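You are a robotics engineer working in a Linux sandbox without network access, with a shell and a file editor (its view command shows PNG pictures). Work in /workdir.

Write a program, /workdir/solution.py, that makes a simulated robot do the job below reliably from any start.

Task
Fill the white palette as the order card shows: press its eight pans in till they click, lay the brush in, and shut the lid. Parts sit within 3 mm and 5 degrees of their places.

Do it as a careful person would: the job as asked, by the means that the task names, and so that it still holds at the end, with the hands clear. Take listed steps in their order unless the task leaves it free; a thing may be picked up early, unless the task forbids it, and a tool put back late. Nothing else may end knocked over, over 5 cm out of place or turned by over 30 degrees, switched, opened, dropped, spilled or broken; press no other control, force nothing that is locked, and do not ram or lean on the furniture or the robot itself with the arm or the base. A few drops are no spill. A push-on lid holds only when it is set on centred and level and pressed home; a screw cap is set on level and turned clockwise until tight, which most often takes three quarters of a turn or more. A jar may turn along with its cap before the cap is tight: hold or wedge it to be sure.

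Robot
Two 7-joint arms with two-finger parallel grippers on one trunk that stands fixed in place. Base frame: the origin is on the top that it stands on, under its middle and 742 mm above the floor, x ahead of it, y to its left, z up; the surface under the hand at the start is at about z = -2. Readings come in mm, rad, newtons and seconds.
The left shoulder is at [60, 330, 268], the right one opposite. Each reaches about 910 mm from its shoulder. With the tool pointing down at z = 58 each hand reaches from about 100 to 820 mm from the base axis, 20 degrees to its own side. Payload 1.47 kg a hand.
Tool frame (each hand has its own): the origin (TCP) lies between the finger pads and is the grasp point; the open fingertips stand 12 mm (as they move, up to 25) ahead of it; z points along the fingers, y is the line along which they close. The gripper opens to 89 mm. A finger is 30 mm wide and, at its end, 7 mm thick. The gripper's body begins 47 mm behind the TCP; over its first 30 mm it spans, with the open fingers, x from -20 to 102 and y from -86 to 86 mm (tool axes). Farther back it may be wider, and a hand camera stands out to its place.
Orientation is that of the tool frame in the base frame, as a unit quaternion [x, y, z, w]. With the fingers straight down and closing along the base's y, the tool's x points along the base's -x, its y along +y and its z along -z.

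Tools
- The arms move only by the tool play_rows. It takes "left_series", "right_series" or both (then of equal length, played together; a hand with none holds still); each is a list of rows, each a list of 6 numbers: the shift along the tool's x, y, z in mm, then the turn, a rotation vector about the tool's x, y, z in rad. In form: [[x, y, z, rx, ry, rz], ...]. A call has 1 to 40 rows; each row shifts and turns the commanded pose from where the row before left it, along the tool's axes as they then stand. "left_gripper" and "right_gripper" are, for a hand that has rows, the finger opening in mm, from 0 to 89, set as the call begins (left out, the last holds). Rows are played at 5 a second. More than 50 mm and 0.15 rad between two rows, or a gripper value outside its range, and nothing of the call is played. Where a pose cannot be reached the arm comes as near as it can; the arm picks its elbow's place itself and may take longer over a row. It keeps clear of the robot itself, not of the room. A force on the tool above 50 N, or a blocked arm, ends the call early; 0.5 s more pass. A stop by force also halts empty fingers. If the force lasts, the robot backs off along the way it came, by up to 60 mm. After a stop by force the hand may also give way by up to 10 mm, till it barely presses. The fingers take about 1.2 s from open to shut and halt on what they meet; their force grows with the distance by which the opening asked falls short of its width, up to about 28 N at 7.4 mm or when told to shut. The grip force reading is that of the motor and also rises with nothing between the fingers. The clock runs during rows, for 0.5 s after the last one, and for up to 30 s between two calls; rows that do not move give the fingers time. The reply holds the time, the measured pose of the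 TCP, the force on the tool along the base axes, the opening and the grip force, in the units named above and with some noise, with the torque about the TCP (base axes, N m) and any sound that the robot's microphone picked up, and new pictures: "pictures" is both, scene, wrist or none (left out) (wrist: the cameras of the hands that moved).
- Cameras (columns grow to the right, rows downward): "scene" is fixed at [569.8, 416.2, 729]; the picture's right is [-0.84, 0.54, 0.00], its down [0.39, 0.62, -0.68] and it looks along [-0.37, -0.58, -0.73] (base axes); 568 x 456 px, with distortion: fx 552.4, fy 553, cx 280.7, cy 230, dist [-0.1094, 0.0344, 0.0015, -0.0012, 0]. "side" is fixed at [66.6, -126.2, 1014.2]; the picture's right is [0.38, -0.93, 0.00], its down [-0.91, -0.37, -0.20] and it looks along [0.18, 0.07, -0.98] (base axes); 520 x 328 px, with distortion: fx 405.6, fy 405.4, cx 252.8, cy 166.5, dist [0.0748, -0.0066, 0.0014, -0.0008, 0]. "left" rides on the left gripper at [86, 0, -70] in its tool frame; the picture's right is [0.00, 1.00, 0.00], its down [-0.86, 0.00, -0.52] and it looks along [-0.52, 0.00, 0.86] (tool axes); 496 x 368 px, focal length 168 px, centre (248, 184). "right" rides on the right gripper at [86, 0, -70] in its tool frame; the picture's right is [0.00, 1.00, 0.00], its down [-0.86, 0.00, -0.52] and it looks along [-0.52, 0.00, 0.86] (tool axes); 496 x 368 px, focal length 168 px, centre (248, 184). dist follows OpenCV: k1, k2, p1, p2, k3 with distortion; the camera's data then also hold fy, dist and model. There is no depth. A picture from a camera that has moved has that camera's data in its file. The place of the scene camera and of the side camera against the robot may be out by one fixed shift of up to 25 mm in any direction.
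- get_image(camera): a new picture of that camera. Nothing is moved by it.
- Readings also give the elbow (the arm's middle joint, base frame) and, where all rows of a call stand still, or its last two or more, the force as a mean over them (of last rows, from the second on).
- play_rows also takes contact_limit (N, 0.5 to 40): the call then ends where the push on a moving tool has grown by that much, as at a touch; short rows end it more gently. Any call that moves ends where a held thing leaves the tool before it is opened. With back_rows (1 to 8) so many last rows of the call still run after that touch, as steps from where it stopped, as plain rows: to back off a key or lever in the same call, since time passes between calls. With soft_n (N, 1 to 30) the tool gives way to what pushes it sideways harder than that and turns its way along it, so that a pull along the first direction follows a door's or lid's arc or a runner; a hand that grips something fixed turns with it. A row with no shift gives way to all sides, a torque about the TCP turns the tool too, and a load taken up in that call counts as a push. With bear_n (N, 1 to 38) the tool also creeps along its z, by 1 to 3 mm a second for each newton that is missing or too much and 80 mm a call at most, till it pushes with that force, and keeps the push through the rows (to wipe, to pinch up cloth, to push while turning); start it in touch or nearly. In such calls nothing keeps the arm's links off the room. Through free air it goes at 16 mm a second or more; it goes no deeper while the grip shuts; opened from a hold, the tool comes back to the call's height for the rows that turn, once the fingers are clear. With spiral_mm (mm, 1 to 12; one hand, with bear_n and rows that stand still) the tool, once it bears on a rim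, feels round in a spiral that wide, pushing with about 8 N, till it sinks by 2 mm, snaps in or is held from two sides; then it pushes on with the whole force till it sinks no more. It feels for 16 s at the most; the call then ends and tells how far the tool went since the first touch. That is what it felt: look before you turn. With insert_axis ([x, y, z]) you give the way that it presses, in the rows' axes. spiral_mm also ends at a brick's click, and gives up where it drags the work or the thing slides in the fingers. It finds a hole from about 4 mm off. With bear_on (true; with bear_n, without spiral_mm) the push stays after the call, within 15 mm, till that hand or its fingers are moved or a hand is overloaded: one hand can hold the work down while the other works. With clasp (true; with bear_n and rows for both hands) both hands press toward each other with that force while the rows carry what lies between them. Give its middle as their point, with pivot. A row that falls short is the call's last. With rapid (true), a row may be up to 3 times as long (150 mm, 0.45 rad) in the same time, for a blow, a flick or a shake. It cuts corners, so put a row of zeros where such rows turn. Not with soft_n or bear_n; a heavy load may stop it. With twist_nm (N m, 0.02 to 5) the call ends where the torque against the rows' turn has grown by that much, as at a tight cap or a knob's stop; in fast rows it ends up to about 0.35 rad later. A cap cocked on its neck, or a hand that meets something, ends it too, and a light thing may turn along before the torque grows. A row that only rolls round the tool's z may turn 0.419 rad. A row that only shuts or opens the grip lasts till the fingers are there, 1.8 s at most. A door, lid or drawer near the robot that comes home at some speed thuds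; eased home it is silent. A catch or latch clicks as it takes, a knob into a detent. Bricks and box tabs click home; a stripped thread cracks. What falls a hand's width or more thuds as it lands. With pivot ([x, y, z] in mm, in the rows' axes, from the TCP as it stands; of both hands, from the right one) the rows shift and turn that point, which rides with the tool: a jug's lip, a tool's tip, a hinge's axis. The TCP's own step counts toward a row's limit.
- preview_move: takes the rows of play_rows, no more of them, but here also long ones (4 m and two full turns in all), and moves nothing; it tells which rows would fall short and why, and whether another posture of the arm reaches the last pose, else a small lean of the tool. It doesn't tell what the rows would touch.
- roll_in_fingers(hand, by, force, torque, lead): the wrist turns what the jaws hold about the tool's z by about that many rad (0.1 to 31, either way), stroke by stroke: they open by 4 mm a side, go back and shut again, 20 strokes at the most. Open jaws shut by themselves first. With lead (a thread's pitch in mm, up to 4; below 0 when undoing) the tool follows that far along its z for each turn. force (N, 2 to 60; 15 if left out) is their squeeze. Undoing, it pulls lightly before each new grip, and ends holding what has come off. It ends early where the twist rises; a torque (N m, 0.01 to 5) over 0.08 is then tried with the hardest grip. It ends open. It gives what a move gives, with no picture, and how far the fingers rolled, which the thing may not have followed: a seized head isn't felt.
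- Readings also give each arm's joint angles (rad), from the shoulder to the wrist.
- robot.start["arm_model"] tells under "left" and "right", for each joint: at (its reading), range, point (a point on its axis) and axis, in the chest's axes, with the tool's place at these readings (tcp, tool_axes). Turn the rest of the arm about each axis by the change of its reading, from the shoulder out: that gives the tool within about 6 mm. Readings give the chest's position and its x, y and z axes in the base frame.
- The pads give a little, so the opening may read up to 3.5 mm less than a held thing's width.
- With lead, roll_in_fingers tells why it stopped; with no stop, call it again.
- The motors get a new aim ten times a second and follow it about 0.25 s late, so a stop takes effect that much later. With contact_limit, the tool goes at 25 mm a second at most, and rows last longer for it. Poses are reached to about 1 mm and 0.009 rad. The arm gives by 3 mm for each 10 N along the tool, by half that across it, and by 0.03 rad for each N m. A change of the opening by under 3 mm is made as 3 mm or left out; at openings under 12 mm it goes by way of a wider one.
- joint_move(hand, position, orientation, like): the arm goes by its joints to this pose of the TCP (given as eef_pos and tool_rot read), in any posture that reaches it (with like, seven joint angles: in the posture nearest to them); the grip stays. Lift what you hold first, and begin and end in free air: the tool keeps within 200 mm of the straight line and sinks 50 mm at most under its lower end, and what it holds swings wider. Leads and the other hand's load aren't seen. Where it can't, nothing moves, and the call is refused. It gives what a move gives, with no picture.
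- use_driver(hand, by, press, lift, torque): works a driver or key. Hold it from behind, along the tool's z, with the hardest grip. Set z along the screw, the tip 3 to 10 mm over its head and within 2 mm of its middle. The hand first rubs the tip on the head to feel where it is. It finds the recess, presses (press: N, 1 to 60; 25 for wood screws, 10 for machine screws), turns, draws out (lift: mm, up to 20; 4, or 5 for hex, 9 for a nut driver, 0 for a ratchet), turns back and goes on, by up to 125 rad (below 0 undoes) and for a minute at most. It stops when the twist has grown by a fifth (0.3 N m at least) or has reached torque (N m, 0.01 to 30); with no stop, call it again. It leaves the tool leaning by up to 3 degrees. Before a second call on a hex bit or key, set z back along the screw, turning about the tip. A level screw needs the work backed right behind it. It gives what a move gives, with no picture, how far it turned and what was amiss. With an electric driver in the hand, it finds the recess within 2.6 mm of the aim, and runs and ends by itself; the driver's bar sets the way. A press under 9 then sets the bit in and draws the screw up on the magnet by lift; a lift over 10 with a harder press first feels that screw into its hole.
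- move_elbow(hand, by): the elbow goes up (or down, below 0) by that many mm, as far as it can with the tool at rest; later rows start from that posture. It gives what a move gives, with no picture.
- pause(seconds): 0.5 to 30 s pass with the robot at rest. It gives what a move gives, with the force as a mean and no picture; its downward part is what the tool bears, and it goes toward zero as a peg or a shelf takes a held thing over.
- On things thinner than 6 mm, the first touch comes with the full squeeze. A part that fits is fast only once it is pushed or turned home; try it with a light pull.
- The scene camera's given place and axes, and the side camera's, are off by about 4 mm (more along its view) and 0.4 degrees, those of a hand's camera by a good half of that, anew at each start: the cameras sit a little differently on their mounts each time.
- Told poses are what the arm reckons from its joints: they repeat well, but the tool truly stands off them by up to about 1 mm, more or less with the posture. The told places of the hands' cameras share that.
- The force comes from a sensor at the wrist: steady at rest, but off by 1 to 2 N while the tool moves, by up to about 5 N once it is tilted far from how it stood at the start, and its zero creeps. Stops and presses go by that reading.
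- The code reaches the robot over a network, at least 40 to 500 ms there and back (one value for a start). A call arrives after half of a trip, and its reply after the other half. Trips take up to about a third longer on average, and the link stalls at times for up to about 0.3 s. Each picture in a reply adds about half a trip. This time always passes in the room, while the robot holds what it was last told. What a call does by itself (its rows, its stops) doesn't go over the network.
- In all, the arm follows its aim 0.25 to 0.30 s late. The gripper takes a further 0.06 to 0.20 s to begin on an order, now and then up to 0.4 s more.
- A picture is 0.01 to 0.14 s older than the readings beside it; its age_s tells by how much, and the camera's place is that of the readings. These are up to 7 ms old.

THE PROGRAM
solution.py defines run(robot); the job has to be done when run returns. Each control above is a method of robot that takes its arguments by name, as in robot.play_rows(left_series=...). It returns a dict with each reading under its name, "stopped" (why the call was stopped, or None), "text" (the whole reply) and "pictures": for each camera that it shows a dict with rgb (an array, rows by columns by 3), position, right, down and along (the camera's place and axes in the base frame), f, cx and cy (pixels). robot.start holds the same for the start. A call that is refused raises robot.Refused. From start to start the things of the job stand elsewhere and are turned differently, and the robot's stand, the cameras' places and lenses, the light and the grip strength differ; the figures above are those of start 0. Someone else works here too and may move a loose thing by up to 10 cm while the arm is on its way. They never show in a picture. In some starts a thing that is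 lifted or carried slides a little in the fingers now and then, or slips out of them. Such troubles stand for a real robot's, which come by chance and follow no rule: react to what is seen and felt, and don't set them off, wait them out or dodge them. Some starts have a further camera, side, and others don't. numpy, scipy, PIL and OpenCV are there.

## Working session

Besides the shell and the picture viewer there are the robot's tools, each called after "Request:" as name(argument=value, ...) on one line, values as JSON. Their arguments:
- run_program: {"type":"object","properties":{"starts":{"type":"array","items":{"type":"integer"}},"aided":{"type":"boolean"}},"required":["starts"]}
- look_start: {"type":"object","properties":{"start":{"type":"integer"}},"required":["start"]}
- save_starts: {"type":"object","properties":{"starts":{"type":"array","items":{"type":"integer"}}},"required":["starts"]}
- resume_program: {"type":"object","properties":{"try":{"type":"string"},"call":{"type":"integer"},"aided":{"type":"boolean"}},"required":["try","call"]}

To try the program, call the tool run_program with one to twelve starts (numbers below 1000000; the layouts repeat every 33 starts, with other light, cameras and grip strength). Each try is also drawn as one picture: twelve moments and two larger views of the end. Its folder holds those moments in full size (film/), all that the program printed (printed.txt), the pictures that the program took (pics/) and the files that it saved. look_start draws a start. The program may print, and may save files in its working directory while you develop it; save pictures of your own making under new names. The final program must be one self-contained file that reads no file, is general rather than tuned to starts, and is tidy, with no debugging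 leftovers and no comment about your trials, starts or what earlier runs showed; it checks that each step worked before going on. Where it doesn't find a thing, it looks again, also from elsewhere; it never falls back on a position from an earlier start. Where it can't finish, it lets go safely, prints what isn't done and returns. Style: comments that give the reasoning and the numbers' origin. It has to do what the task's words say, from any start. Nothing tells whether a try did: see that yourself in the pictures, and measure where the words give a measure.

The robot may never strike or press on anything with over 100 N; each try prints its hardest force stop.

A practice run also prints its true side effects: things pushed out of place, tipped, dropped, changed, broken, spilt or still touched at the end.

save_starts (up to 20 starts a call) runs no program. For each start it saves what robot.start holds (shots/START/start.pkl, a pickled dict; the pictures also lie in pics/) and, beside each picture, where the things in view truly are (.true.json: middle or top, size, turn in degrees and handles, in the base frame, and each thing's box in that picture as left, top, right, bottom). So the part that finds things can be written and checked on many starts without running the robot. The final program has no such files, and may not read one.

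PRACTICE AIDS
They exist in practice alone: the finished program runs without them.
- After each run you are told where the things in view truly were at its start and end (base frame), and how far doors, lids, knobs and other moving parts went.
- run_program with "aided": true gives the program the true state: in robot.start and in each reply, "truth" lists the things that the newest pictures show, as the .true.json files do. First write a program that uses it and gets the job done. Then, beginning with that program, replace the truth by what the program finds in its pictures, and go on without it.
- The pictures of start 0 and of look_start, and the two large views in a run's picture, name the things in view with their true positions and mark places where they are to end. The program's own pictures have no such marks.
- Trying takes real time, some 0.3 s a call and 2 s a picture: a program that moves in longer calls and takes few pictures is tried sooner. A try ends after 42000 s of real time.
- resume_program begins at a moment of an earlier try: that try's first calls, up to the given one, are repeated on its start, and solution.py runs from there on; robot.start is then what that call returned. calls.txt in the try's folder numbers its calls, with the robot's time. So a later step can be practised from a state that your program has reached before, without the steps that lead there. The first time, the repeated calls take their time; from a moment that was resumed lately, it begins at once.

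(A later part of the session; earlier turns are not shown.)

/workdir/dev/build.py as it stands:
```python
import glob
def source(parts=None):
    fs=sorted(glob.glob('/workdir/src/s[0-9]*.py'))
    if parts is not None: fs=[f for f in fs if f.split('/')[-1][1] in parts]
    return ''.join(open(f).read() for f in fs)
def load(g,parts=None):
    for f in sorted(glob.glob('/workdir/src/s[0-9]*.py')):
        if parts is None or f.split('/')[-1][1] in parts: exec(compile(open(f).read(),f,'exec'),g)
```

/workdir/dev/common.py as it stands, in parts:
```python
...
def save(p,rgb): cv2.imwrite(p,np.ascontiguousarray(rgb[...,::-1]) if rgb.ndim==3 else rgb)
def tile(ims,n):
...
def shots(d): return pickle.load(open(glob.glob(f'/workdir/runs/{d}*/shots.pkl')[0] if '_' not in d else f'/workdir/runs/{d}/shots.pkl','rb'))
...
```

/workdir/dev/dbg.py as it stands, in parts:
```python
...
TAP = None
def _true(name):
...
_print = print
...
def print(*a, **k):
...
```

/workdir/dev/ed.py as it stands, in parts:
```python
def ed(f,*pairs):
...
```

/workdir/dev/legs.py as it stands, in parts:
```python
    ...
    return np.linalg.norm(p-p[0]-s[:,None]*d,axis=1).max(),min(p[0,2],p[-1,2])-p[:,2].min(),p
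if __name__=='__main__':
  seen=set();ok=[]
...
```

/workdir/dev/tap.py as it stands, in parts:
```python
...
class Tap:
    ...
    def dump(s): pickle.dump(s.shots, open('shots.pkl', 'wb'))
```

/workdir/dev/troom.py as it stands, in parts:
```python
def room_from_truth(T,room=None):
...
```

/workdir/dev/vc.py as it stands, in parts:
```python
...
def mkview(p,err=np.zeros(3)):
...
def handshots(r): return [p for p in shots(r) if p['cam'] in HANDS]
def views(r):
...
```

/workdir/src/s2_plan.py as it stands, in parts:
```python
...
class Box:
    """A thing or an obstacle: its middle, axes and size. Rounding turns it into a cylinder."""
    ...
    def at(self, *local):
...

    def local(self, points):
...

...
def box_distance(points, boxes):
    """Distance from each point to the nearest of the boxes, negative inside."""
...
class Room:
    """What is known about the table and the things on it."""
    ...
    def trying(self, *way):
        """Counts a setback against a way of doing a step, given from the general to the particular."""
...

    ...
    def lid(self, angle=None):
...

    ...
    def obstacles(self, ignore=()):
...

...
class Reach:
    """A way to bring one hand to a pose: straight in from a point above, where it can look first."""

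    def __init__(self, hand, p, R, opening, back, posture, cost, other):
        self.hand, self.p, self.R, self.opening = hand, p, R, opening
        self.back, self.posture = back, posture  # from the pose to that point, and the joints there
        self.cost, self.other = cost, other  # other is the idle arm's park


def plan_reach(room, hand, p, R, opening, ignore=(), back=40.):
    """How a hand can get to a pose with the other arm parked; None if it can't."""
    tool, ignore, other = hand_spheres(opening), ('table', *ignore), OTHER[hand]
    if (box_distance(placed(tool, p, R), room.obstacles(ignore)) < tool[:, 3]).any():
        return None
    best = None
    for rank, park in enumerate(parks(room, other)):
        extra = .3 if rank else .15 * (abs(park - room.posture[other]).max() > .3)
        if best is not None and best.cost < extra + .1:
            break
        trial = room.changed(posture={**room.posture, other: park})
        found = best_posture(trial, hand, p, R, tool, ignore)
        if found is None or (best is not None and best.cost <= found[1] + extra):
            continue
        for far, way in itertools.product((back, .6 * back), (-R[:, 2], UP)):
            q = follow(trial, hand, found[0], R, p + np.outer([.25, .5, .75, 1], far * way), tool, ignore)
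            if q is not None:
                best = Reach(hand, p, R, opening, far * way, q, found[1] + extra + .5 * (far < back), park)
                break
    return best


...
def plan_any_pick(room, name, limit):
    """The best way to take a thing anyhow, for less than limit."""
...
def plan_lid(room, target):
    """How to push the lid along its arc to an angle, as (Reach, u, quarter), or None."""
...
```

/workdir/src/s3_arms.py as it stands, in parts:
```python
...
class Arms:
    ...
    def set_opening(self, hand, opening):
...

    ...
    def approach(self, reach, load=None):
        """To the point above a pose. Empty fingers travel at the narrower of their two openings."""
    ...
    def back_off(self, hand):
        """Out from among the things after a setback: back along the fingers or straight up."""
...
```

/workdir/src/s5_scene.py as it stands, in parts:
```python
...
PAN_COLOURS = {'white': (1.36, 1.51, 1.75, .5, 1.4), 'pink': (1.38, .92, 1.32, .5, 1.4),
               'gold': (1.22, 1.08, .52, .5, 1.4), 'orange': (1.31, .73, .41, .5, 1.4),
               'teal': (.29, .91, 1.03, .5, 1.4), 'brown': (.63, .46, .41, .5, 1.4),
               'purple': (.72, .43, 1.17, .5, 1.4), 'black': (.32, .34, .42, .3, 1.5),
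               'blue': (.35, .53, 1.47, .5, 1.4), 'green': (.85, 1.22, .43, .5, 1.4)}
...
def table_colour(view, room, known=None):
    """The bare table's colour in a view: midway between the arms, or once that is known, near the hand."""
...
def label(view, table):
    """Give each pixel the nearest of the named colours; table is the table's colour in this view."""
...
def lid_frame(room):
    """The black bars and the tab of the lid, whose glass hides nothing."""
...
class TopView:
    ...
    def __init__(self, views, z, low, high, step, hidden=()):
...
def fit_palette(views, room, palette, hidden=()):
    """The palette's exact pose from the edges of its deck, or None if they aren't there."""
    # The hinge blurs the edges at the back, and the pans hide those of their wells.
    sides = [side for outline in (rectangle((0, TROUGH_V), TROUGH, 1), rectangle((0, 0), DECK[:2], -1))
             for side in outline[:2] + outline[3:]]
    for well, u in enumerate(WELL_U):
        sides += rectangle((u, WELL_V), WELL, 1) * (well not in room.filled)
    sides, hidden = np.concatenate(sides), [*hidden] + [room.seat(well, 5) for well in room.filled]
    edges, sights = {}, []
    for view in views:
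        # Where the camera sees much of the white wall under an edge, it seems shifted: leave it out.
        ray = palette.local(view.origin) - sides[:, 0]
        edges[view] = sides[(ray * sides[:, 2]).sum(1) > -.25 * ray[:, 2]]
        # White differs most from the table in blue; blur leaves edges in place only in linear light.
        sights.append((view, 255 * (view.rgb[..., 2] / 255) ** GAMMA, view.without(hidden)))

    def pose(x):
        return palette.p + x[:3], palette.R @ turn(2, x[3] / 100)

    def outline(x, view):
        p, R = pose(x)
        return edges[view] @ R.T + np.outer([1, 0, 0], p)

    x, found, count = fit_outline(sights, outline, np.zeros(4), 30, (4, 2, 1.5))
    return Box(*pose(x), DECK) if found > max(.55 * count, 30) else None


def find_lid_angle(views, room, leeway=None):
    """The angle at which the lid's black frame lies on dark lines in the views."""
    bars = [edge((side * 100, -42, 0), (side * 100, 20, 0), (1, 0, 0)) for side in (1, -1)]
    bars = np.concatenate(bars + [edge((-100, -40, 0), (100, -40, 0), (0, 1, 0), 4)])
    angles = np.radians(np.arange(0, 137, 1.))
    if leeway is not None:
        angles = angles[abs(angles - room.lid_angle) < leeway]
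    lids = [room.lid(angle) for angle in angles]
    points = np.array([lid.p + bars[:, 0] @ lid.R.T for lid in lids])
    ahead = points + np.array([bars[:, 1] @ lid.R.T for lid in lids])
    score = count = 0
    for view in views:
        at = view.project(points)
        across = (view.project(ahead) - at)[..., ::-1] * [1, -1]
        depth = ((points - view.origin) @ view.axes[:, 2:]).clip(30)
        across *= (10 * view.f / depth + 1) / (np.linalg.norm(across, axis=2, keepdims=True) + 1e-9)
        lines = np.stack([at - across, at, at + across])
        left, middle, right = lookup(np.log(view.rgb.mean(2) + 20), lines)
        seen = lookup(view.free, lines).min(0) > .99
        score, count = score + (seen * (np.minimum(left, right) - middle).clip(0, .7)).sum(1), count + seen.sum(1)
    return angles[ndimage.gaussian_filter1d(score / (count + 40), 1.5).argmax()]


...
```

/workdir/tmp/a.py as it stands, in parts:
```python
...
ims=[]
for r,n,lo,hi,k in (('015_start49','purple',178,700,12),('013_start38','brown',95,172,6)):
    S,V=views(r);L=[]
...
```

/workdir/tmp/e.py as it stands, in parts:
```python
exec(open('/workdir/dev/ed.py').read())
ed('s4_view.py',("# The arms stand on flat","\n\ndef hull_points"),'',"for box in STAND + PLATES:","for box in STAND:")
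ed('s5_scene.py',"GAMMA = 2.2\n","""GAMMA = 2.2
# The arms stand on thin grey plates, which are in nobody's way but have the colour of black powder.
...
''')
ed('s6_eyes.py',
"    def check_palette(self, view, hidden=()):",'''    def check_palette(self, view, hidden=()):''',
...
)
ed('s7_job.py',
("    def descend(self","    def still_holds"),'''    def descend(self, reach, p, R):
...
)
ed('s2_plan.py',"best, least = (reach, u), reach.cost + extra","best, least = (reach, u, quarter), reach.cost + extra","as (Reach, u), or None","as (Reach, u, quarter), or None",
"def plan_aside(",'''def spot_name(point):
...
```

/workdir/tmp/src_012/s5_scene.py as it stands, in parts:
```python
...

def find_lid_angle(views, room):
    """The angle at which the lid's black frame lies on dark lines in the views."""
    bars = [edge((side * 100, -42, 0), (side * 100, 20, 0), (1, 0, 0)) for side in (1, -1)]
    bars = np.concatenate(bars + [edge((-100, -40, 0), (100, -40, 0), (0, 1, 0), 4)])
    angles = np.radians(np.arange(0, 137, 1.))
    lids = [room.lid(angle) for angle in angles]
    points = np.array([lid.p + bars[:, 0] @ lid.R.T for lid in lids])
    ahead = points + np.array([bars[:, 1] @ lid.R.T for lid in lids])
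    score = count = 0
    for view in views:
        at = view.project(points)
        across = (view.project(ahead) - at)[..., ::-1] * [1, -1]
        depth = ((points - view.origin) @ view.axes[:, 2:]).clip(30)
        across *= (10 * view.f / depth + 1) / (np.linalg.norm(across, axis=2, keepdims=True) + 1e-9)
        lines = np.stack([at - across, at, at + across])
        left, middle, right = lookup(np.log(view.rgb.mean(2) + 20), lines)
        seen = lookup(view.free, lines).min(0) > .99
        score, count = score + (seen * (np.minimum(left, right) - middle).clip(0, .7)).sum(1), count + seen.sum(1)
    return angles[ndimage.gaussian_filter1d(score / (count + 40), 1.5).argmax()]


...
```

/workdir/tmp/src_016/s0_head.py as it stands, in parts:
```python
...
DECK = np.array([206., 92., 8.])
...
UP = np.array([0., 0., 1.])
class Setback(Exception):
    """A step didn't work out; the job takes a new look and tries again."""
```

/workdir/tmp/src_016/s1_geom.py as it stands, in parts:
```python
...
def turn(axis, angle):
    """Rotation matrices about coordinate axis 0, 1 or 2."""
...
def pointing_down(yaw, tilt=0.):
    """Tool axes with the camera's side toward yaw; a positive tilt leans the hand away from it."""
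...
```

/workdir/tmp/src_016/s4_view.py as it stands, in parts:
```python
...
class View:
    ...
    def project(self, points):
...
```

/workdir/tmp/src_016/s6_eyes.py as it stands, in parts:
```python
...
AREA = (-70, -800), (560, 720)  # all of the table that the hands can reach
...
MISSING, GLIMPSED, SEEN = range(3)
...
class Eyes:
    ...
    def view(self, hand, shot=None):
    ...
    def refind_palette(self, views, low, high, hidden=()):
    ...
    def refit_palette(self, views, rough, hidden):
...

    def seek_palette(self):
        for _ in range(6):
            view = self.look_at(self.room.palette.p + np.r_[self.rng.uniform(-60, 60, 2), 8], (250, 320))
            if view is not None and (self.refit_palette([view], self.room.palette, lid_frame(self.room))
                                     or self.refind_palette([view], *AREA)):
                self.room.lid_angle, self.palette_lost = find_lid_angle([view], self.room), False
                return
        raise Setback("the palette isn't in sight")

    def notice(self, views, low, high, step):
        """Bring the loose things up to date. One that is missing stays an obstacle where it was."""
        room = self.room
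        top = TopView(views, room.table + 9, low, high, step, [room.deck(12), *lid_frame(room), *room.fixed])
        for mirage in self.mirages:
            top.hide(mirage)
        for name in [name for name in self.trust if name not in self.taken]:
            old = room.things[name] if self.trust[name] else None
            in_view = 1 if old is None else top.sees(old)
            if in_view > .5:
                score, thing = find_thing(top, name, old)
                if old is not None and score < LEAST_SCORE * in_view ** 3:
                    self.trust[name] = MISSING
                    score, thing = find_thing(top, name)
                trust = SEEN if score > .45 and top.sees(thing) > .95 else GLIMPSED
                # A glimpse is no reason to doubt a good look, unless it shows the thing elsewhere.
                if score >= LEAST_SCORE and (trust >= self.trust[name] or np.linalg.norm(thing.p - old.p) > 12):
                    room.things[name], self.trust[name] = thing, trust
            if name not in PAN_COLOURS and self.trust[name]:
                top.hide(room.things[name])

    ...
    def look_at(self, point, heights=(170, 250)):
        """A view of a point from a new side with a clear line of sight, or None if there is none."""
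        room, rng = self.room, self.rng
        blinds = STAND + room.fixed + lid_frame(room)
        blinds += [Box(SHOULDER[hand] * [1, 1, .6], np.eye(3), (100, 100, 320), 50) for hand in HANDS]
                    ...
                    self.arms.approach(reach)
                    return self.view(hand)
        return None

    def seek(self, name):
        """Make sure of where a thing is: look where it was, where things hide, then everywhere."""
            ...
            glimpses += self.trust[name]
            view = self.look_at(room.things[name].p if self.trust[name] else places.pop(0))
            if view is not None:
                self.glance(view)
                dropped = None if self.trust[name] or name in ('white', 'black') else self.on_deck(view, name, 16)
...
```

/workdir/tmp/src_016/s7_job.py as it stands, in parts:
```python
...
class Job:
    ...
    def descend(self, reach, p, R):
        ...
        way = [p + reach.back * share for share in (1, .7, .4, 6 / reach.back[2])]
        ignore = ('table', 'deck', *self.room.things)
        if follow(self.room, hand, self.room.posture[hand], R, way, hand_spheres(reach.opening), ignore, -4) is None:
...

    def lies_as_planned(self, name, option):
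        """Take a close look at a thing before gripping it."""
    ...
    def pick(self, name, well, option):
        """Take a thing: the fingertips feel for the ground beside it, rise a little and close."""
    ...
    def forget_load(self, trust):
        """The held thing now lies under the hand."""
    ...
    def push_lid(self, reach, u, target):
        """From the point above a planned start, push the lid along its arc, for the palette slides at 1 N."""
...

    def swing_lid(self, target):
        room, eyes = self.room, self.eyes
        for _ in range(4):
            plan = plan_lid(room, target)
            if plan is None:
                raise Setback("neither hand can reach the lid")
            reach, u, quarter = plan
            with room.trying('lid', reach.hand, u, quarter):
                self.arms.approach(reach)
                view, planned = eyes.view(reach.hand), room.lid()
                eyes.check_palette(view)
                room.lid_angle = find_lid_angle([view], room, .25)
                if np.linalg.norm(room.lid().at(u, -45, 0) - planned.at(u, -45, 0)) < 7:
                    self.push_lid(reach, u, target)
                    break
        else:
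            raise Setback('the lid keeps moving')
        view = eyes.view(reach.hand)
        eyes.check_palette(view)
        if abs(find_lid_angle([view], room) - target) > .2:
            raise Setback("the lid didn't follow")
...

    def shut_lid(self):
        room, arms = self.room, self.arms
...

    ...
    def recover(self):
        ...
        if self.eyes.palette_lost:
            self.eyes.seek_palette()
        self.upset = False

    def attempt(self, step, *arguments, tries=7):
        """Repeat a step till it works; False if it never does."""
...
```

View /workdir/tmp/a.png

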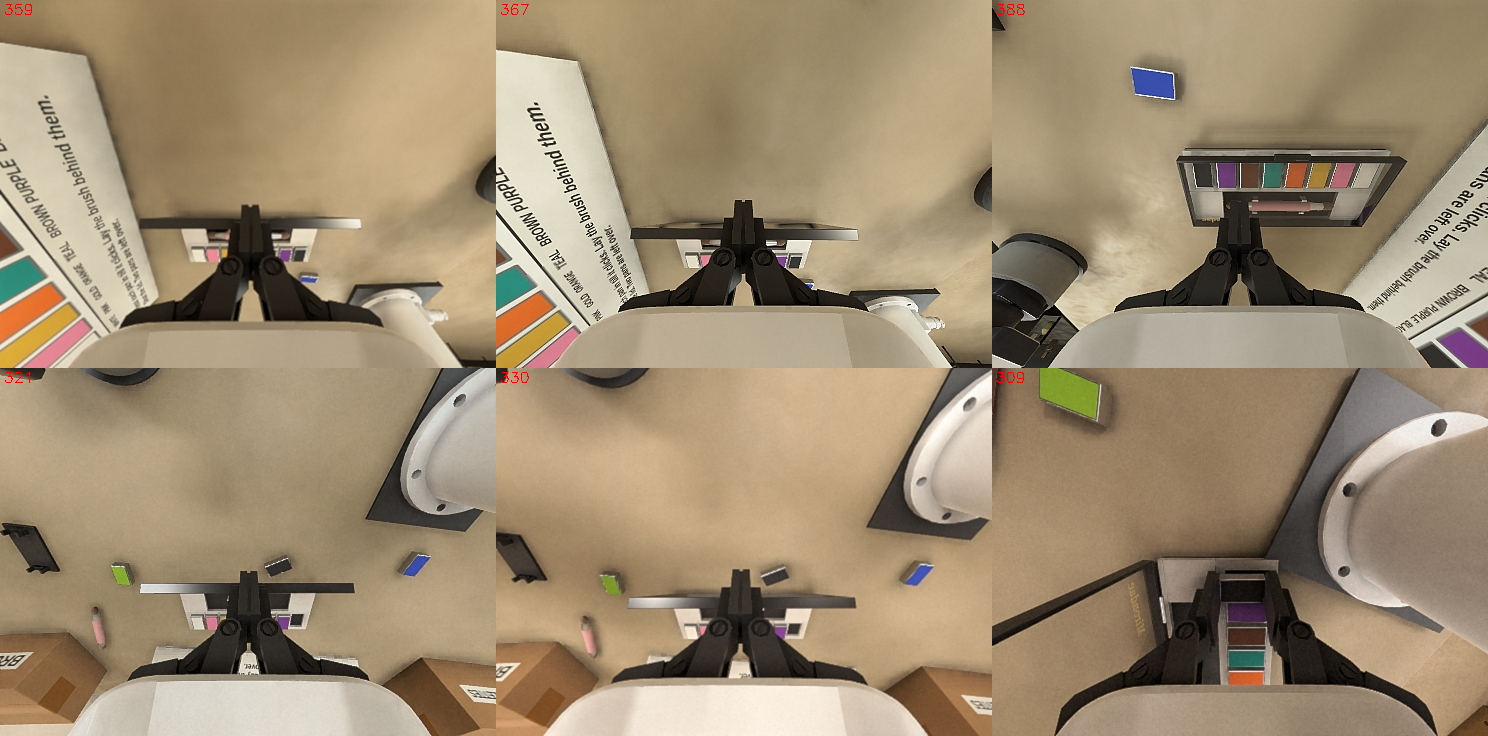

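```bash
cd /workdir && cat dev/pal.py; cat > tmp/p.py <<'EOF'
exec(open('/workdir/dev/pal.py').read())
_f=fit_outline
def fit_outline(*a):
    global LAST
    LAST=_f(*a);return LAST
A=[]
for r in sorted(x.split('/')[-1] for x in glob.glob('/workdir/runs/015*')):
    S,V=views(r)
    for p,v in zip(S,V):
        if 'pal' not in p or 'tour' in p['tag']: continue
        room=Room();P,R,room.filled,room.lid_angle,H=p['pal'];room.palette=Box(P,R,DECK)
        o=fit_palette([v],room,room.palette,[Box(*h) for h in H]);A.append((int(LAST[1]),int(LAST[2]),r[9:],p['n'],p['tag'][-12:],LAST[0].round(1).tolist()))
for a in sorted(A)[:16]: print(*a)
print();
for a in sorted(A,key=lambda a:a[0]/(a[1]+.1))[:10]: print(*a)
print(len(A))
EOF
python tmp/p.py
```

```text
exec(open('/workdir/dev/vc.py').read())
def palroom(p):
    c,R,filled,lid,hid=p['pal'];room=Room();room.palette=Box(c,R,DECK);room.filled=filled;room.lid_angle=lid;room.table=c[2]
    return room,[Box(*h) for h in hid]
def truepal(p): return room_from_truth(p['truth']).palette
def draw(p,v,pal,k=3,crop=None):
    im=cv2.resize(p['rgb'],None,fx=k,fy=k,interpolation=cv2.INTER_CUBIC)
    E=rectangle((0,TROUGH_V),TROUGH,1)+rectangle((0,0),DECK[:2],-1)
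    for u in WELL_U: E+=rectangle((u,WELL_V),WELL,1)
    for x in (v.project(pal.p+np.concatenate(E)[:,0]@pal.R.T)+.5)*k-.5: cv2.circle(im,tuple(int(round(a)) for a in x),1,(0,255,0),-1)
    return im
5 58 61 359 id/swing_lid [0.9, -0.0, -7.0, 19.2]
9 26 61 367 id/swing_lid [-1.8, -0.2, -1.9, 11.8]
11 80 61 375 id/swing_lid [-0.7, 2.0, -9.3, -10.1]
24 24 55 330 ch/swing_lid [-0.0, 0.1, 0.2, 1.1]
24 24 61 388 id/swing_lid [0.1, -0.3, 0.2, -0.1]
28 28 40 309 t_pan/insert [-0.2, 0.1, 0.0, 0.2]
29 29 55 321 ch/swing_lid [-0.3, -0.9, 0.7, 0.5]
42 42 61 226 ch/swing_lid [0.8, 0.4, 0.8, 0.9]
44 44 53 61 ch/swing_lid [0.5, -0.1, 0.0, 0.6]
45 45 38 164 ch/swing_lid [1.5, 0.0, 0.3, 0.3]
47 47 55 423 id/swing_lid [-0.3, 0.8, 0.0, -0.2]
49 49 40 331 ch/swing_lid [0.1, 0.4, -0.0, 0.0]
50 50 53 337 t_pan/insert [-0.2, 0.3, 0.1, 0.2]
51 51 40 329 ch/swing_lid [0.1, -0.6, -0.2, -0.3]
54 54 55 381 t_pan/insert [0.2, -1.1, -0.7, -0.3]
54 55 49 601 t_pan/insert [0.1, -1.2, -0.1, 0.1]

5 58 61 359 id/swing_lid [0.9, -0.0, -7.0, 19.2]
11 80 61 375 id/swing_lid [-0.7, 2.0, -9.3, -10.1]
9 26 61 367 id/swing_lid [-1.8, -0.2, -1.9, 11.8]
121 176 61 206 t_pan/insert [0.2, -0.1, -0.5, -0.1]
134 178 40 144 ch/swing_lid [-0.7, -0.4, -0.3, 0.1]
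195 238 55 88 t_pan/insert [0.1, -0.3, -0.2, 0.2]
204 247 40 39 t_pan/insert [0.2, -0.0, 0.4, -0.1]
221 265 38 36 t_pan/insert [-0.2, 0.2, 0.2, 0.2]
219 250 40 122 t_pan/insert [-0.1, -0.4, 0.1, 0.0]
210 238 40 70 et_pan/hover [0.0, -0.4, -0.2, 0.0]
135
```

```bash
cd /workdir && python - <<'EOF'
exec(open('/workdir/dev/ed.py').read())
ed('s5_scene.py','if found > max(.55 * count, 30) else None','if found > count / 2 + 10 else None',
'def find_lid_angle(views, room, leeway=None):','def find_lid_angle(views, room):',
'''    if leeway is not None:
        angles = angles[abs(angles - room.lid_angle) < leeway]
''','')
ed('s2_plan.py','''    def __init__(self, hand, p, R, opening, back, posture, cost, other):
        self.hand, self.p, self.R, self.opening = hand, p, R, opening
''','''    def __init__(self, hand, p, R, opening, ignore, back, posture, cost, other):
        self.hand, self.p, self.R, self.opening = hand, p, R, opening
        self.ignore = ignore  # what the hand may touch there
''','Reach(hand, p, R, opening, far * way','Reach(hand, p, R, opening, ignore, far * way')
ed('s7_job.py',"ignore = ('table', 'deck', *self.room.things)","ignore = ('deck', *reach.ignore, *self.room.things)",
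('    def swing_lid(','    def shut_lid('),'''    def swing_lid(self, target):
        """Bring the lid to an angle. The hand hides most of the palette then, so it looks before and after."""
        room, eyes = self.room, self.eyes
        eyes.seek_palette()
        plan = plan_lid(room, target)
        if plan is None:
            raise Setback("neither hand can reach the lid")
        reach, u, quarter = plan
        with room.trying('lid', reach.hand, u, quarter):
            self.arms.approach(reach)
            if abs(find_lid_angle([eyes.view(reach.hand)], room) - room.lid_angle) > .12:
                eyes.palette_lost = True
                raise Setback("the lid isn't where it was")
            self.push_lid(reach, u, target)
            eyes.seek_palette()
            if abs(room.lid_angle - target) > .2:
                raise Setback("the lid didn't follow")
        room.lid_angle = target  # the fingers' way tells the angle better than a picture does

''')
exec(open('/workdir/dev/pal.py').read())
for r in sorted(x.split('/')[-1] for x in glob.glob('/workdir/runs/015*')):
    S,V=views(r);o=[]
    for p,v in zip(S,V):
        if 'swing_lid' in p['tag'] or 'seek_palette' in p['tag']:
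            TR=room_from_truth(p['truth']);o.append('%s%.0f:%+.0f'%('L'*('seek' in p['tag']),np.degrees(TR.lid_angle),np.degrees(find_lid_angle([v],TR)-TR.lid_angle)))
    print(r,*o)
print(shots('015_start49')[-1]['truth']['purple eyeshadow pan'])
EOF
```

```text
015_start38 128:+0 100:+0
015_start40 127:-1 100:-1 L101:-23 101:+1 101:-0 130:+1
015_start49
015_start53 126:-1 100:-1
015_start55 129:+1 99:+0 99:+1 129:+1 133:+0 L133:+3 133:-2 L133:+1 133:-2 47:+2 47:-1 129:-1 130:-1 6:+2
015_start61 129:-2 60:-0 60:+1 129:+2 131:+0 L131:+3 131:+0 L131:+0 131:-1 L131:+3 131:+1 6:+1 L6:+6
{'name': 'purple eyeshadow pan', 'centre': [297.0, -247.0, 8.0], 'size': [20.0, 34.0, 10.0], 'yaw': -38.0, 'tilt': 90, 'foot_top_z': [-2.0, 18.0]}
```

```bash
cd /workdir && python - <<'EOF'
exec(open('/workdir/dev/pal.py').read())
ims=[]
for r in ('015_start40','015_start61'):
    S,V=views(r)
    for p,v in list(zip(S,V)):
        if 'seek_palette' in p['tag'] and (r[-2:]=='40' or p['n']>385 or p['n']<365):
            TR=room_from_truth(p['truth']);im=p['rgb'].copy();im[v.free==0]//=2;a=find_lid_angle([v],TR)
            for an,c in ((TR.lid_angle,(0,255,0)),(a,(255,0,0))):
                l=TR.lid(an)
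                for x in v.project(np.array([l.at(u,-40,0) for u in range(-100,101,25)])): cv2.circle(im,tuple(x.round().astype(int).tolist()),1,c,-1)
            ims.append(im)
save('/workdir/tmp/a.png',tile(ims,3))
EOF
```

```text
(no output)
```

View /workdir/tmp/a.png

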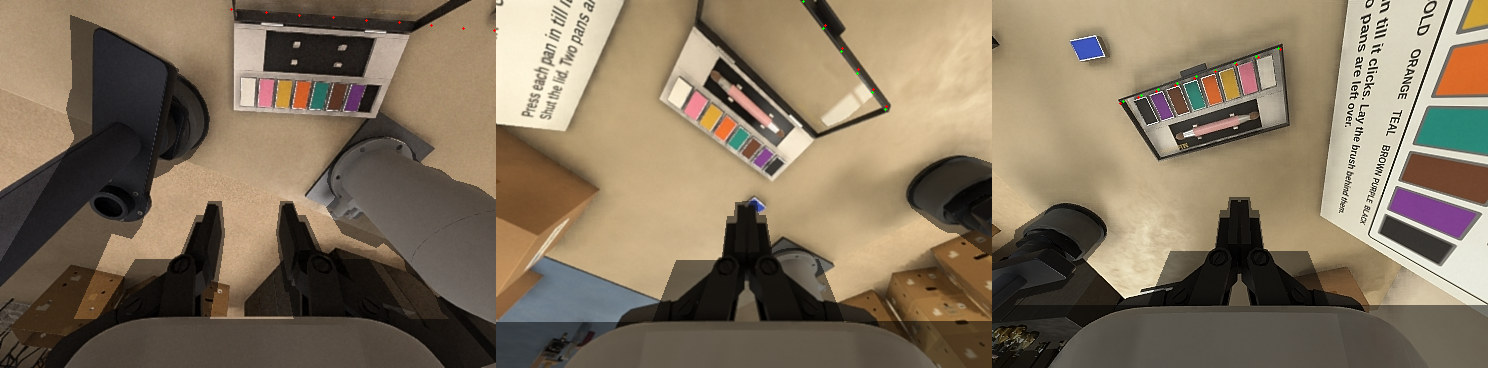

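```bash
cd /workdir && python - <<'EOF'
exec(open('/workdir/dev/ed.py').read())
ed('s7_job.py',('    def swing_lid(','    def shut_lid('),'''    def swing_lid(self, target):
        room, eyes = self.room, self.eyes
        for _ in range(4):
            plan, planned = plan_lid(room, target), room.lid()
            if plan is None:
                raise Setback('neither hand can reach the lid')
            reach, u, quarter = plan
            with room.trying('lid', reach.hand, u, quarter):
                self.arms.approach(reach)
                eyes.check_lid(reach.hand)
                if np.linalg.norm(room.lid().at(u, -45, 0) - planned.at(u, -45, 0)) < 7:
                    self.push_lid(reach, u, target)
                    eyes.check_lid(reach.hand)
                    return
        raise Setback('the lid keeps moving')

''')
ed('s6_eyes.py',('    def seek_palette(','    def notice('),'''    def check_lid(self, hand):
        """Measure the lid from right above its edge, and the palette if the hand leaves enough of it in view."""
        room, view = self.room, self.view(hand)
        self.refit_palette([view], room.palette, lid_frame(room))
        angle = find_lid_angle([view], room)
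        self.palette_lost = abs(angle - room.lid_angle) > .22  # it may have sagged by 0.16
        if self.palette_lost:
            raise Setback("the lid isn't where it should be")
        room.lid_angle = angle

    def seek_palette(self):
        """Find the palette and its lid anew, from two sides at least."""
        room, views = self.room, []
        for _ in range(6):
            views += self.look_at(room.palette.at(*self.rng.uniform(-40, 40, 2) + [0, 40], 40), (220, 290))
            if len(views) > 1 and (self.refit_palette(views, room.palette, lid_frame(room))
                                   or self.refind_palette(views, *AREA)):
                room.lid_angle, self.palette_lost = find_lid_angle(views, room), False
                return
        raise Setback("the palette isn't in sight")

''',
'''"""A view of a point from a new side with a clear line of sight, or None if there is none."""''','''"""A list with a view of a point from a new side, which is empty if no hand can get one."""''',
'''                    return self.view(hand)
        return None
''','''                    return [self.view(hand)]
        return []
''',
'''            view = self.look_at(room.things[name].p if self.trust[name] else places.pop(0))
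            if view is not None:
''','''            for view in self.look_at(room.things[name].p if self.trust[name] else places.pop(0)):
''')
EOF
cat > dev/x_drop.py <<'EOF'

def _run(robot):
    job=Job(robot);arms=job.arms;room=job.room;eyes=job.eyes;job.attempt(job.survey)
    rng=np.random.default_rng(int(abs(room.palette.p[0])*100));left=sorted(range(8),key=job.effort)[:1]
    for _ in range(2): left+=[min([w for w in range(8) if w not in left and {w-1,w+1}&set(left)],key=job.effort)]
    for w in left: job.attempt(job.set_pan,job.order[w],w,tries=2)
    names=[n for n in rng.permutation(list(PAN_COLOURS)) if n in room.things];us=list(rng.permutation([-75,-25,25,75]));REC=[]
    def drop(name,k):
        eyes.seek(name);o=plan_any_pick(room,name,1.6)
        if o.reach is None: return
        arms.approach(o.reach)
        if not job.lies_as_planned(name,o): raise Setback('moved')
        job.pick(name,0,o);hand=o.reach.hand
        for _ in range(300):
            spot=room.palette.at(us[k%4]+rng.uniform(-10,10),rng.uniform(-45,30),0) if k>=len(names)-4 else np.array([rng.uniform(150,400),rng.uniform(-250,250),room.table])
            if k<len(names)-4 and box_distance(spot,room.obstacles())<70: continue
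            R=pointing_down(rng.uniform(0,7),o.grip.tilt+rng.choice([-1,1])*rng.uniform(.3,1.25))@turn(0,rng.uniform(-.3,.3))
            r=plan_reach(room,hand,spot+rng.uniform(50,65)*UP,R,50,back=10.)
            if r is not None and r.cost<1: break
        arms.approach(r,job.held.load);arms.set_opening(hand,50);job.forget_load(MISSING);eyes.taken.add(name)
        arms.back_off(hand);n0=TAP.n
        for i in range(4):
            eyes.look_at(room.things[name].p,(110,170) if i else (170,250));t=_true(name);room.things[name]=Box(t['centre'],np.eye(3),(40,40,30))
        REC.append((name,n0,TAP.n,set(room.filled),room.palette.p,room.palette.R,room.lid_angle,dict(eyes.offset),dict(eyes.table_colour)));_print(name,t['tilt'],t['foot_top_z'],room.palette.local(np.array(t['centre'])).round(),end='; ')
    for k,name in enumerate(names): job.attempt(drop,name,k,tries=2)
    pickle.dump(REC,open('drops.pkl','wb'))
EOF
dev/mk.sh dev/x_drop.py
```

```text
2047 solution.py
```

Request:
run_program(starts=[15,3,26,8,25], aided=true)

```text
start 15: the program ran to its end; ended at 566 s after 287 calls; force stops 0; side effects: pal blue tipped; pal green tipped; pal blue was pushed out of place; pal green was pushed out of place; picture: runs/023_start15/film.png
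truly, at the start (base frame, mm): refill palette middle [358.0, 123.0, 1.0], turned -91.0 degrees; double brush middle [176.0, 4.0, 1.0], turned -4.0 degrees; white eyeshadow pan middle [99.0, -197.0, 0.0], turned 89.0 degrees; pink eyeshadow pan middle [334.0, 394.0, 0.0], turned -173.0 degrees; gold eyeshadow pan middle [280.0, 498.0, 0.0], turned -82.0 degrees; orange eyeshadow pan middle [162.0, -64.0, 0.0], turned -101.0 degrees; teal eyeshadow pan middle [174.0, 176.0, 0.0], turned -80.0 degrees; brown eyeshadow pan middle [290.0, -98.0, 0.0], turned -179.0 degrees; purple eyeshadow pan middle [248.0, 83.0, 0.0], turned -31.0 degrees; black eyeshadow pan middle [347.0, 514.0, 0.0], turned 144.0 degrees; refill palette lid middle [438.0, 121.0, 37.0], turned to 125.8 degrees (shut 0.0, open 135.0); order card middle [592.0, 197.0, 127.0], turned -105.0 degrees; carton of empty palettes middle [645.0, 561.0, 50.0], turned -106.0 degrees; blue eyeshadow pan middle [255.0, 351.0, 0.0], turned -103.0 degrees; green eyeshadow pan middle [237.0, -55.0, 0.0], turned -100.0 degrees; brush stand middle [189.0, -157.0, 2.0], turned -12.0 degrees
truly, at the end (base frame, mm): refill palette middle [358.0, 123.0, 1.0], turned -91.0 degrees; double brush middle [176.0, 4.0, 1.0], turned -4.0 degrees; white eyeshadow pan middle [189.0, 102.0, 5.0], turned -13.0 degrees; pink eyeshadow pan middle [355.0, 194.0, 9.0], turned 123.0 degrees; gold eyeshadow pan middle [258.0, 117.0, 0.0], turned -83.0 degrees; orange eyeshadow pan middle [355.0, 159.0, 9.0], turned 105.0 degrees; teal eyeshadow pan middle [399.0, 126.0, 9.0], turned 85.0 degrees; brown eyeshadow pan middle [335.0, 88.0, 4.0], turned -91.0 degrees; purple eyeshadow pan middle [334.0, 64.0, 4.0], turned 89.0 degrees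; black eyeshadow pan middle [334.0, 40.0, 4.0], turned 89.0 degrees; green eyeshadow pan middle [399.0, 45.0, 11.0], turned -10.0 degrees; refill palette lid middle [441.0, 122.0, 35.0], turned to 130.1 degrees (shut 0.0, open 135.0); blue eyeshadow pan middle [351.0, -84.0, 0.0], turned 36.0 degrees; order card middle [592.0, 197.0, 127.0], turned -105.0 degrees; brush stand middle [189.0, -157.0, 2.0], turned -12.0 degrees; carton of brushes middle [439.0, -325.0, 40.0], turned -91.0 degrees
truly, parts that move: refill palette lid turns from 0 (shut) to 135 (open) degrees: 125.8 at the start, 125.8 to 130.1 on the way, 130.1 at the end
blue 180 [-5.0, 5.0] [208.  -2.   6.]; gold 0 [-5.0, 5.0] [   9. -100.    6.]; white 90 [-5.0, 15.0] [  25. -168.   11.]; pink 180 [4.0, 14.0] [-69.  -4.  15.]; teal 19 [-2.0, 19.0] [-3. 41. 15.]; orange 8 [2.0, 17.0] [-35.  -4.  15.]; green 170 [4.0, 17.0] [78. 43. 17.]; 
time 565.8 cpu 34

start 3: the program ran to its end; ended at 201 s after 133 calls; force stops 0; side effects: pal green was pushed out of place; pal green is still touched; picture: runs/023_start3/film.png
truly, at the start (base frame, mm): refill palette middle [322.0, -35.0, 2.0], turned -57.0 degrees; double brush middle [305.0, -228.0, 2.0], turned -174.0 degrees; white eyeshadow pan middle [201.0, 118.0, 1.0], turned 21.0 degrees; pink eyeshadow pan middle [330.0, 188.0, 1.0], turned 172.0 degrees; gold eyeshadow pan middle [137.0, 210.0, 1.0], turned 142.0 degrees; orange eyeshadow pan middle [159.0, -89.0, 1.0], turned -122.0 degrees; teal eyeshadow pan middle [244.0, 352.0, 1.0], turned 154.0 degrees; brown eyeshadow pan middle [100.0, -11.0, 1.0], turned 56.0 degrees; purple eyeshadow pan middle [269.0, 118.0, 1.0], turned 98.0 degrees; black eyeshadow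 pan middle [319.0, 272.0, 1.0], turned 106.0 degrees; carton of empty palettes middle [652.0, 429.0, 51.0], turned -109.0 degrees; refill palette lid middle [390.0, 8.0, 39.0], turned to 125.8 degrees (shut 0.0, open 135.0); order card middle [581.0, 13.0, 129.0], turned -105.0 degrees; blue eyeshadow pan middle [253.0, 235.0, 1.0], turned -106.0 degrees; green eyeshadow pan middle [217.0, -169.0, 1.0], turned -103.0 degrees
truly, at the end (base frame, mm): refill palette middle [322.0, -36.0, 2.0], turned -57.0 degrees; double brush middle [305.0, -228.0, 2.0], turned -174.0 degrees; white eyeshadow pan middle [201.0, 118.0, 1.0], turned 21.0 degrees; pink eyeshadow pan middle [330.0, 188.0, 1.0], turned 172.0 degrees; gold eyeshadow pan middle [137.0, 210.0, 1.0], turned 142.0 degrees; orange eyeshadow pan middle [159.0, -89.0, 1.0], turned -122.0 degrees; teal eyeshadow pan middle [244.0, 352.0, 1.0], turned 154.0 degrees; brown eyeshadow pan middle [322.0, -78.0, 5.0], turned -57.0 degrees; purple eyeshadow pan middle [335.0, -98.0, 5.0], turned 123.0 degrees; black eyeshadow pan middle [348.0, -118.0, 5.0], turned -57.0 degrees; green eyeshadow pan middle [218.0, -169.0, 42.0], turned -103.0 degrees; brush stand middle [165.0, -269.0, 3.0], turned -15.0 degrees; refill palette lid middle [390.0, 8.0, 38.0], turned to 126.9 degrees (shut 0.0, open 135.0); carton of brushes middle [407.0, -448.0, 41.0], turned -94.0 degrees; order card middle [581.0, 13.0, 129.0], turned -105.0 degrees; blue eyeshadow pan middle [253.0, 235.0, 1.0], turned -106.0 degrees
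truly, parts that move: refill palette lid turns from 0 (shut) to 135 (open) degrees: 125.8 at the start, 125.8 to 126.9 on the way, 126.9 at the end
Traceback (most recent call last):
  File "solution.py", line 2017, in run
    try: _run(TAP)
         ~~~~^^^^^
  File "solution.py", line 2046, in _run
    for k,name in enumerate(names): job.attempt(drop,name,k,tries=2)
                                    ~~~~~~~~~~~^^^^^^^^^^^^^^^^^^^^^
  File "solution.py", line 1869, in attempt
    step(*arguments)
    ~~~~^^^^^^^^^^^^
  File "solution.py", line 2041, in drop
    arms.approach(r,job.held.load);arms.set_opening(hand,50);job.forget_load(MISSING);eyes.taken.add(name)
    ~~~~~~~~~~~~~^^^^^^^^^^^^^^^^^
  File "solution.py", line 812, in approach
    hand = reach.hand
           ^^^^^^^^^^
AttributeError: 'NoneType' object has no attribute 'hand'


time 201.4 cpu 18

start 26: the program ran to its end; ended at 479 s after 272 calls; force stops 0; side effects: pal blue tipped; pal green tipped; pal blue was pushed out of place; pal green was pushed out of place; picture: runs/023_start26/film.png
truly, at the start (base frame, mm): refill palette middle [193.0, 78.0, 0.0], turned 154.0 degrees; double brush middle [107.0, -191.0, 0.0], turned -98.0 degrees; white eyeshadow pan middle [182.0, -75.0, -1.0], turned -69.0 degrees; pink eyeshadow pan middle [408.0, 263.0, -1.0], turned 171.0 degrees; gold eyeshadow pan middle [212.0, 308.0, -1.0], turned 167.0 degrees; orange eyeshadow pan middle [404.0, -87.0, -1.0], turned -27.0 degrees; teal eyeshadow pan middle [337.0, 309.0, -1.0], turned -179.0 degrees; brown eyeshadow pan middle [325.0, 231.0, -1.0], turned 121.0 degrees; purple eyeshadow pan middle [347.0, -166.0, -1.0], turned -83.0 degrees; black eyeshadow pan middle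 [243.0, 397.0, -1.0], turned -173.0 degrees; carton of empty palettes middle [661.0, 479.0, 49.0], turned -107.0 degrees; blue eyeshadow pan middle [269.0, 273.0, -1.0], turned -104.0 degrees; order card middle [583.0, 42.0, 127.0], turned -100.0 degrees; green eyeshadow pan middle [246.0, -132.0, -1.0], turned -101.0 degrees; refill palette lid middle [157.0, 5.0, 37.0], turned to 125.8 degrees (shut 0.0, open 135.0); brush stand middle [196.0, -234.0, 1.0], turned -13.0 degrees
truly, at the end (base frame, mm): refill palette middle [193.0, 77.0, 0.0], turned 154.0 degrees; double brush middle [107.0, -191.0, 0.0], turned -98.0 degrees; white eyeshadow pan middle [182.0, -75.0, -1.0], turned -69.0 degrees; pink eyeshadow pan middle [249.0, 39.0, 8.0], turned 14.0 degrees; gold eyeshadow pan middle [403.0, 189.0, 11.0], turned -139.0 degrees; orange eyeshadow pan middle [279.0, 5.0, 6.0], turned -124.0 degrees; teal eyeshadow pan middle [193.0, 103.0, 3.0], turned 154.0 degrees; brown eyeshadow pan middle [171.0, 114.0, 3.0], turned -26.0 degrees; purple eyeshadow pan middle [150.0, 124.0, 3.0], turned 154.0 degrees; black eyeshadow pan middle [113.0, 98.0, 8.0], turned 80.0 degrees; green eyeshadow pan middle [176.0, 223.0, -1.0], turned 4.0 degrees; blue eyeshadow pan middle [265.0, 226.0, 4.0], turned -17.0 degrees; refill palette lid middle [157.0, 4.0, 36.0], turned to 128.0 degrees (shut 0.0, open 135.0); brush stand middle [196.0, -234.0, 1.0], turned -13.0 degrees
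truly, parts that move: refill palette lid turns from 0 (shut) to 135 (open) degrees: 125.8 at the start, 125.8 to 128 on the way, 128 at the end
gold 90 [-6.0, 28.0] [-138. -193.   16.]; blue 90 [-6.0, 14.0] [   2. -165.    9.]; orange 180 [3.0, 13.0] [-101.   23.   13.]; pink 0 [3.0, 13.0] [-66.  10.  13.]; black 180 [3.0, 13.0] [82. 17. 13.]; green 180 [-6.0, 4.0] [  81. -123.    4.]; 
time 478.3 cpu 33

start 8: the program ran to its end; ended at 506 s after 265 calls; force stops 0; side effects: pal green tipped; pal green was pushed out of place; picture: runs/023_start8/film.png
truly, at the start (base frame, mm): refill palette middle [377.0, 273.0, 4.0], turned 116.0 degrees; double brush middle [132.0, 46.0, 4.0], turned 62.0 degrees; white eyeshadow pan middle [190.0, -72.0, 3.0], turned -173.0 degrees; pink eyeshadow pan middle [379.0, 95.0, 3.0], turned -98.0 degrees; gold eyeshadow pan middle [136.0, 198.0, 3.0], turned 129.0 degrees; orange eyeshadow pan middle [233.0, 62.0, 3.0], turned 21.0 degrees; teal eyeshadow pan middle [273.0, 144.0, 3.0], turned 96.0 degrees; brown eyeshadow pan middle [391.0, -71.0, 3.0], turned 107.0 degrees; purple eyeshadow pan middle [92.0, -56.0, 3.0], turned -179.0 degrees; black eyeshadow pan middle [216.0, 482.0, 3.0], turned -144.0 degrees; order card middle [595.0, 5.0, 130.0], turned -97.0 degrees; refill palette lid middle [305.0, 237.0, 41.0], turned to 125.8 degrees (shut 0.0, open 135.0); blue eyeshadow pan middle [238.0, 317.0, 3.0], turned -100.0 degrees; green eyeshadow pan middle [242.0, -89.0, 3.0], turned -97.0 degrees; carton of empty palettes middle [615.0, 549.0, 53.0], turned -103.0 degrees; brush stand middle [200.0, -193.0, 5.0], turned -9.0 degrees
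truly, at the end (base frame, mm): refill palette middle [377.0, 273.0, 4.0], turned 116.0 degrees; double brush middle [132.0, 46.0, 4.0], turned 62.0 degrees; white eyeshadow pan middle [435.0, 208.0, 7.0], turned -64.0 degrees; pink eyeshadow pan middle [424.0, 229.0, 7.0], turned 116.0 degrees; gold eyeshadow pan middle [413.0, 251.0, 7.0], turned -64.0 degrees; orange eyeshadow pan middle [430.0, 293.0, 8.0], turned -61.0 degrees; teal eyeshadow pan middle [385.0, 87.0, 3.0], turned 176.0 degrees; brown eyeshadow pan middle [356.0, 354.0, 12.0], turned -17.0 degrees; purple eyeshadow pan middle [336.0, 294.0, 13.0], turned -141.0 degrees; black eyeshadow pan middle [413.0, 203.0, 16.0], turned -57.0 degrees; blue eyeshadow pan middle [238.0, 317.0, 3.0], turned -100.0 degrees; refill palette lid middle [304.0, 237.0, 39.0], turned to 127.8 degrees (shut 0.0, open 135.0); carton of empty palettes middle [615.0, 549.0, 53.0], turned -103.0 degrees
truly, parts that move: refill palette lid turns from 0 (shut) to 135 (open) degrees: 125.8 at the start, 125.8 to 127.8 on the way, 127.8 at the end
green 90 [-2.0, 18.0] [-391.  221.    9.]; teal 0 [-2.0, 8.0] [-171.   75.    4.]; purple 142 [2.0, 24.0] [36. 29. 14.]; orange 160 [-2.0, 19.0] [ -6. -55.  10.]; black 14 [7.0, 25.0] [-79.  -1.  17.]; brown 0 [7.0, 17.0] [ 81. -15.  13.]; 
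time 505.8 cpu 30

start 25: the program ran to its end; ended at 511 s after 302 calls; force stops 0; side effects: pal blue tipped; pal green tipped; pal green was pushed out of place; pal blue was pushed out of place; picture: runs/023_start25/film.png
truly, at the start (base frame, mm): refill palette middle [287.0, 170.0, 2.0], turned -177.0 degrees; double brush middle [285.0, -191.0, 2.0], turned 142.0 degrees; white eyeshadow pan middle [254.0, -3.0, 1.0], turned -51.0 degrees; pink eyeshadow pan middle [161.0, 383.0, 1.0], turned 138.0 degrees; gold eyeshadow pan middle [463.0, 296.0, 1.0], turned -14.0 degrees; orange eyeshadow pan middle [338.0, -292.0, 1.0], turned 44.0 degrees; teal eyeshadow pan middle [395.0, 483.0, 1.0], turned 112.0 degrees; brown eyeshadow pan middle [207.0, 31.0, 1.0], turned -103.0 degrees; purple eyeshadow pan middle [111.0, -37.0, 1.0], turned -8.0 degrees; black eyeshadow pan middle [388.0, 344.0, 1.0], turned -36.0 degrees; order card middle [548.0, -16.0, 129.0], turned -101.0 degrees; refill palette lid middle [291.0, 89.0, 39.0], turned to 125.8 degrees (shut 0.0, open 135.0); green eyeshadow pan middle [260.0, -105.0, 1.0], turned -101.0 degrees; carton of empty palettes middle [670.0, 510.0, 51.0], turned -107.0 degrees; blue eyeshadow pan middle [279.0, 300.0, 1.0], turned -104.0 degrees; brush stand middle [212.0, -207.0, 3.0], turned -13.0 degrees
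truly, at the end (base frame, mm): refill palette middle [287.0, 170.0, 2.0], turned -177.0 degrees; double brush middle [285.0, -191.0, 2.0], turned 142.0 degrees; white eyeshadow pan middle [333.0, 166.0, 9.0], turned 70.0 degrees; pink eyeshadow pan middle [206.0, 161.0, 10.0], turned -112.0 degrees; gold eyeshadow pan middle [183.0, -64.0, 1.0], turned 58.0 degrees; orange eyeshadow pan middle [338.0, -292.0, 1.0], turned 44.0 degrees; teal eyeshadow pan middle [273.0, 191.0, 5.0], turned 3.0 degrees; brown eyeshadow pan middle [249.0, 190.0, 5.0], turned 3.0 degrees; purple eyeshadow pan middle [225.0, 189.0, 5.0], turned -176.0 degrees; black eyeshadow pan middle [307.0, 141.0, 11.0], turned 46.0 degrees; refill palette lid middle [291.0, 88.0, 37.0], turned to 127.9 degrees (shut 0.0, open 135.0); blue eyeshadow pan middle [345.0, -10.0, 6.0], turned 144.0 degrees; green eyeshadow pan middle [312.0, -150.0, 1.0], turned 4.0 degrees; order card middle [548.0, -16.0, 129.0], turned -101.0 degrees; brush stand middle [212.0, -207.0, 3.0], turned -13.0 degrees
truly, parts that move: refill palette lid turns from 0 (shut) to 135 (open) degrees: 125.8 at the start, 125.8 to 127.9 on the way, 127.9 at the end
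green 180 [-4.0, 6.0] [ -9. 320.   5.]; gold 0 [-4.0, 6.0] [116. 227.   5.]; blue 90 [-4.0, 16.0] [-49. 182.  10.]; pink 180 [5.0, 15.0] [80.  4. 14.]; white 164 [0.0, 18.0] [-45.   6.  13.]; black 23 [0.0, 23.0] [-19.  29.  15.]; 
time 510.4 cpu 45
```

```bash
cd /workdir && cat > dev/drops.py <<'EOF'
exec(open('/workdir/dev/vc.py').read())
def cases():
    for f in sorted(glob.glob('/workdir/runs/*/drops.pkl')):
        r=f.split('/')[-2];S=handshots(r)
        for name,n0,n1,filled,P,R,lid,off,tc in pickle.load(open(f,'rb')):
            ps=[p for p in S if n0<p['n']<=n1];T=ps[-1]['truth'];room=room_from_truth(T);room.filled=filled;room.palette=Box(P,R,DECK);room.table=P[2];V=[]
            for p in ps: v=mkview(p,off[p['cam']]);label(v,table_colour(v,room,tc[p['cam']]));V.append(v)
            yield r[9:],str(name),room,V,T[name+' eyeshadow pan'],T
def crop(v,c,half=32,size=120):
    d=(c-v.origin)@v.axes[:,2];k=size/2/(half*v.f/d);x=v.project(c);M=np.array([[k,0,size/2-k*x[0]],[0,k,size/2-k*x[1]]])
    return cv2.warpAffine(v.rgb,M,(size,size),flags=cv2.INTER_CUBIC).clip(0,255).astype(np.uint8),M
if __name__=='__main__':
    ims=[]
    for r,name,room,V,t,T in cases():
        for v in V[-3:]: ims.append(crop(v,np.array(t['centre']))[0])
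        cv2.putText(ims[-3],'%s %s %d'%(r,name[:4],t['tilt']),(1,11),0,.4,(255,0,0))
    save('/workdir/tmp/a.png',tile(ims,12))
EOF
python dev/drops.py
```

```text
(no output)
```

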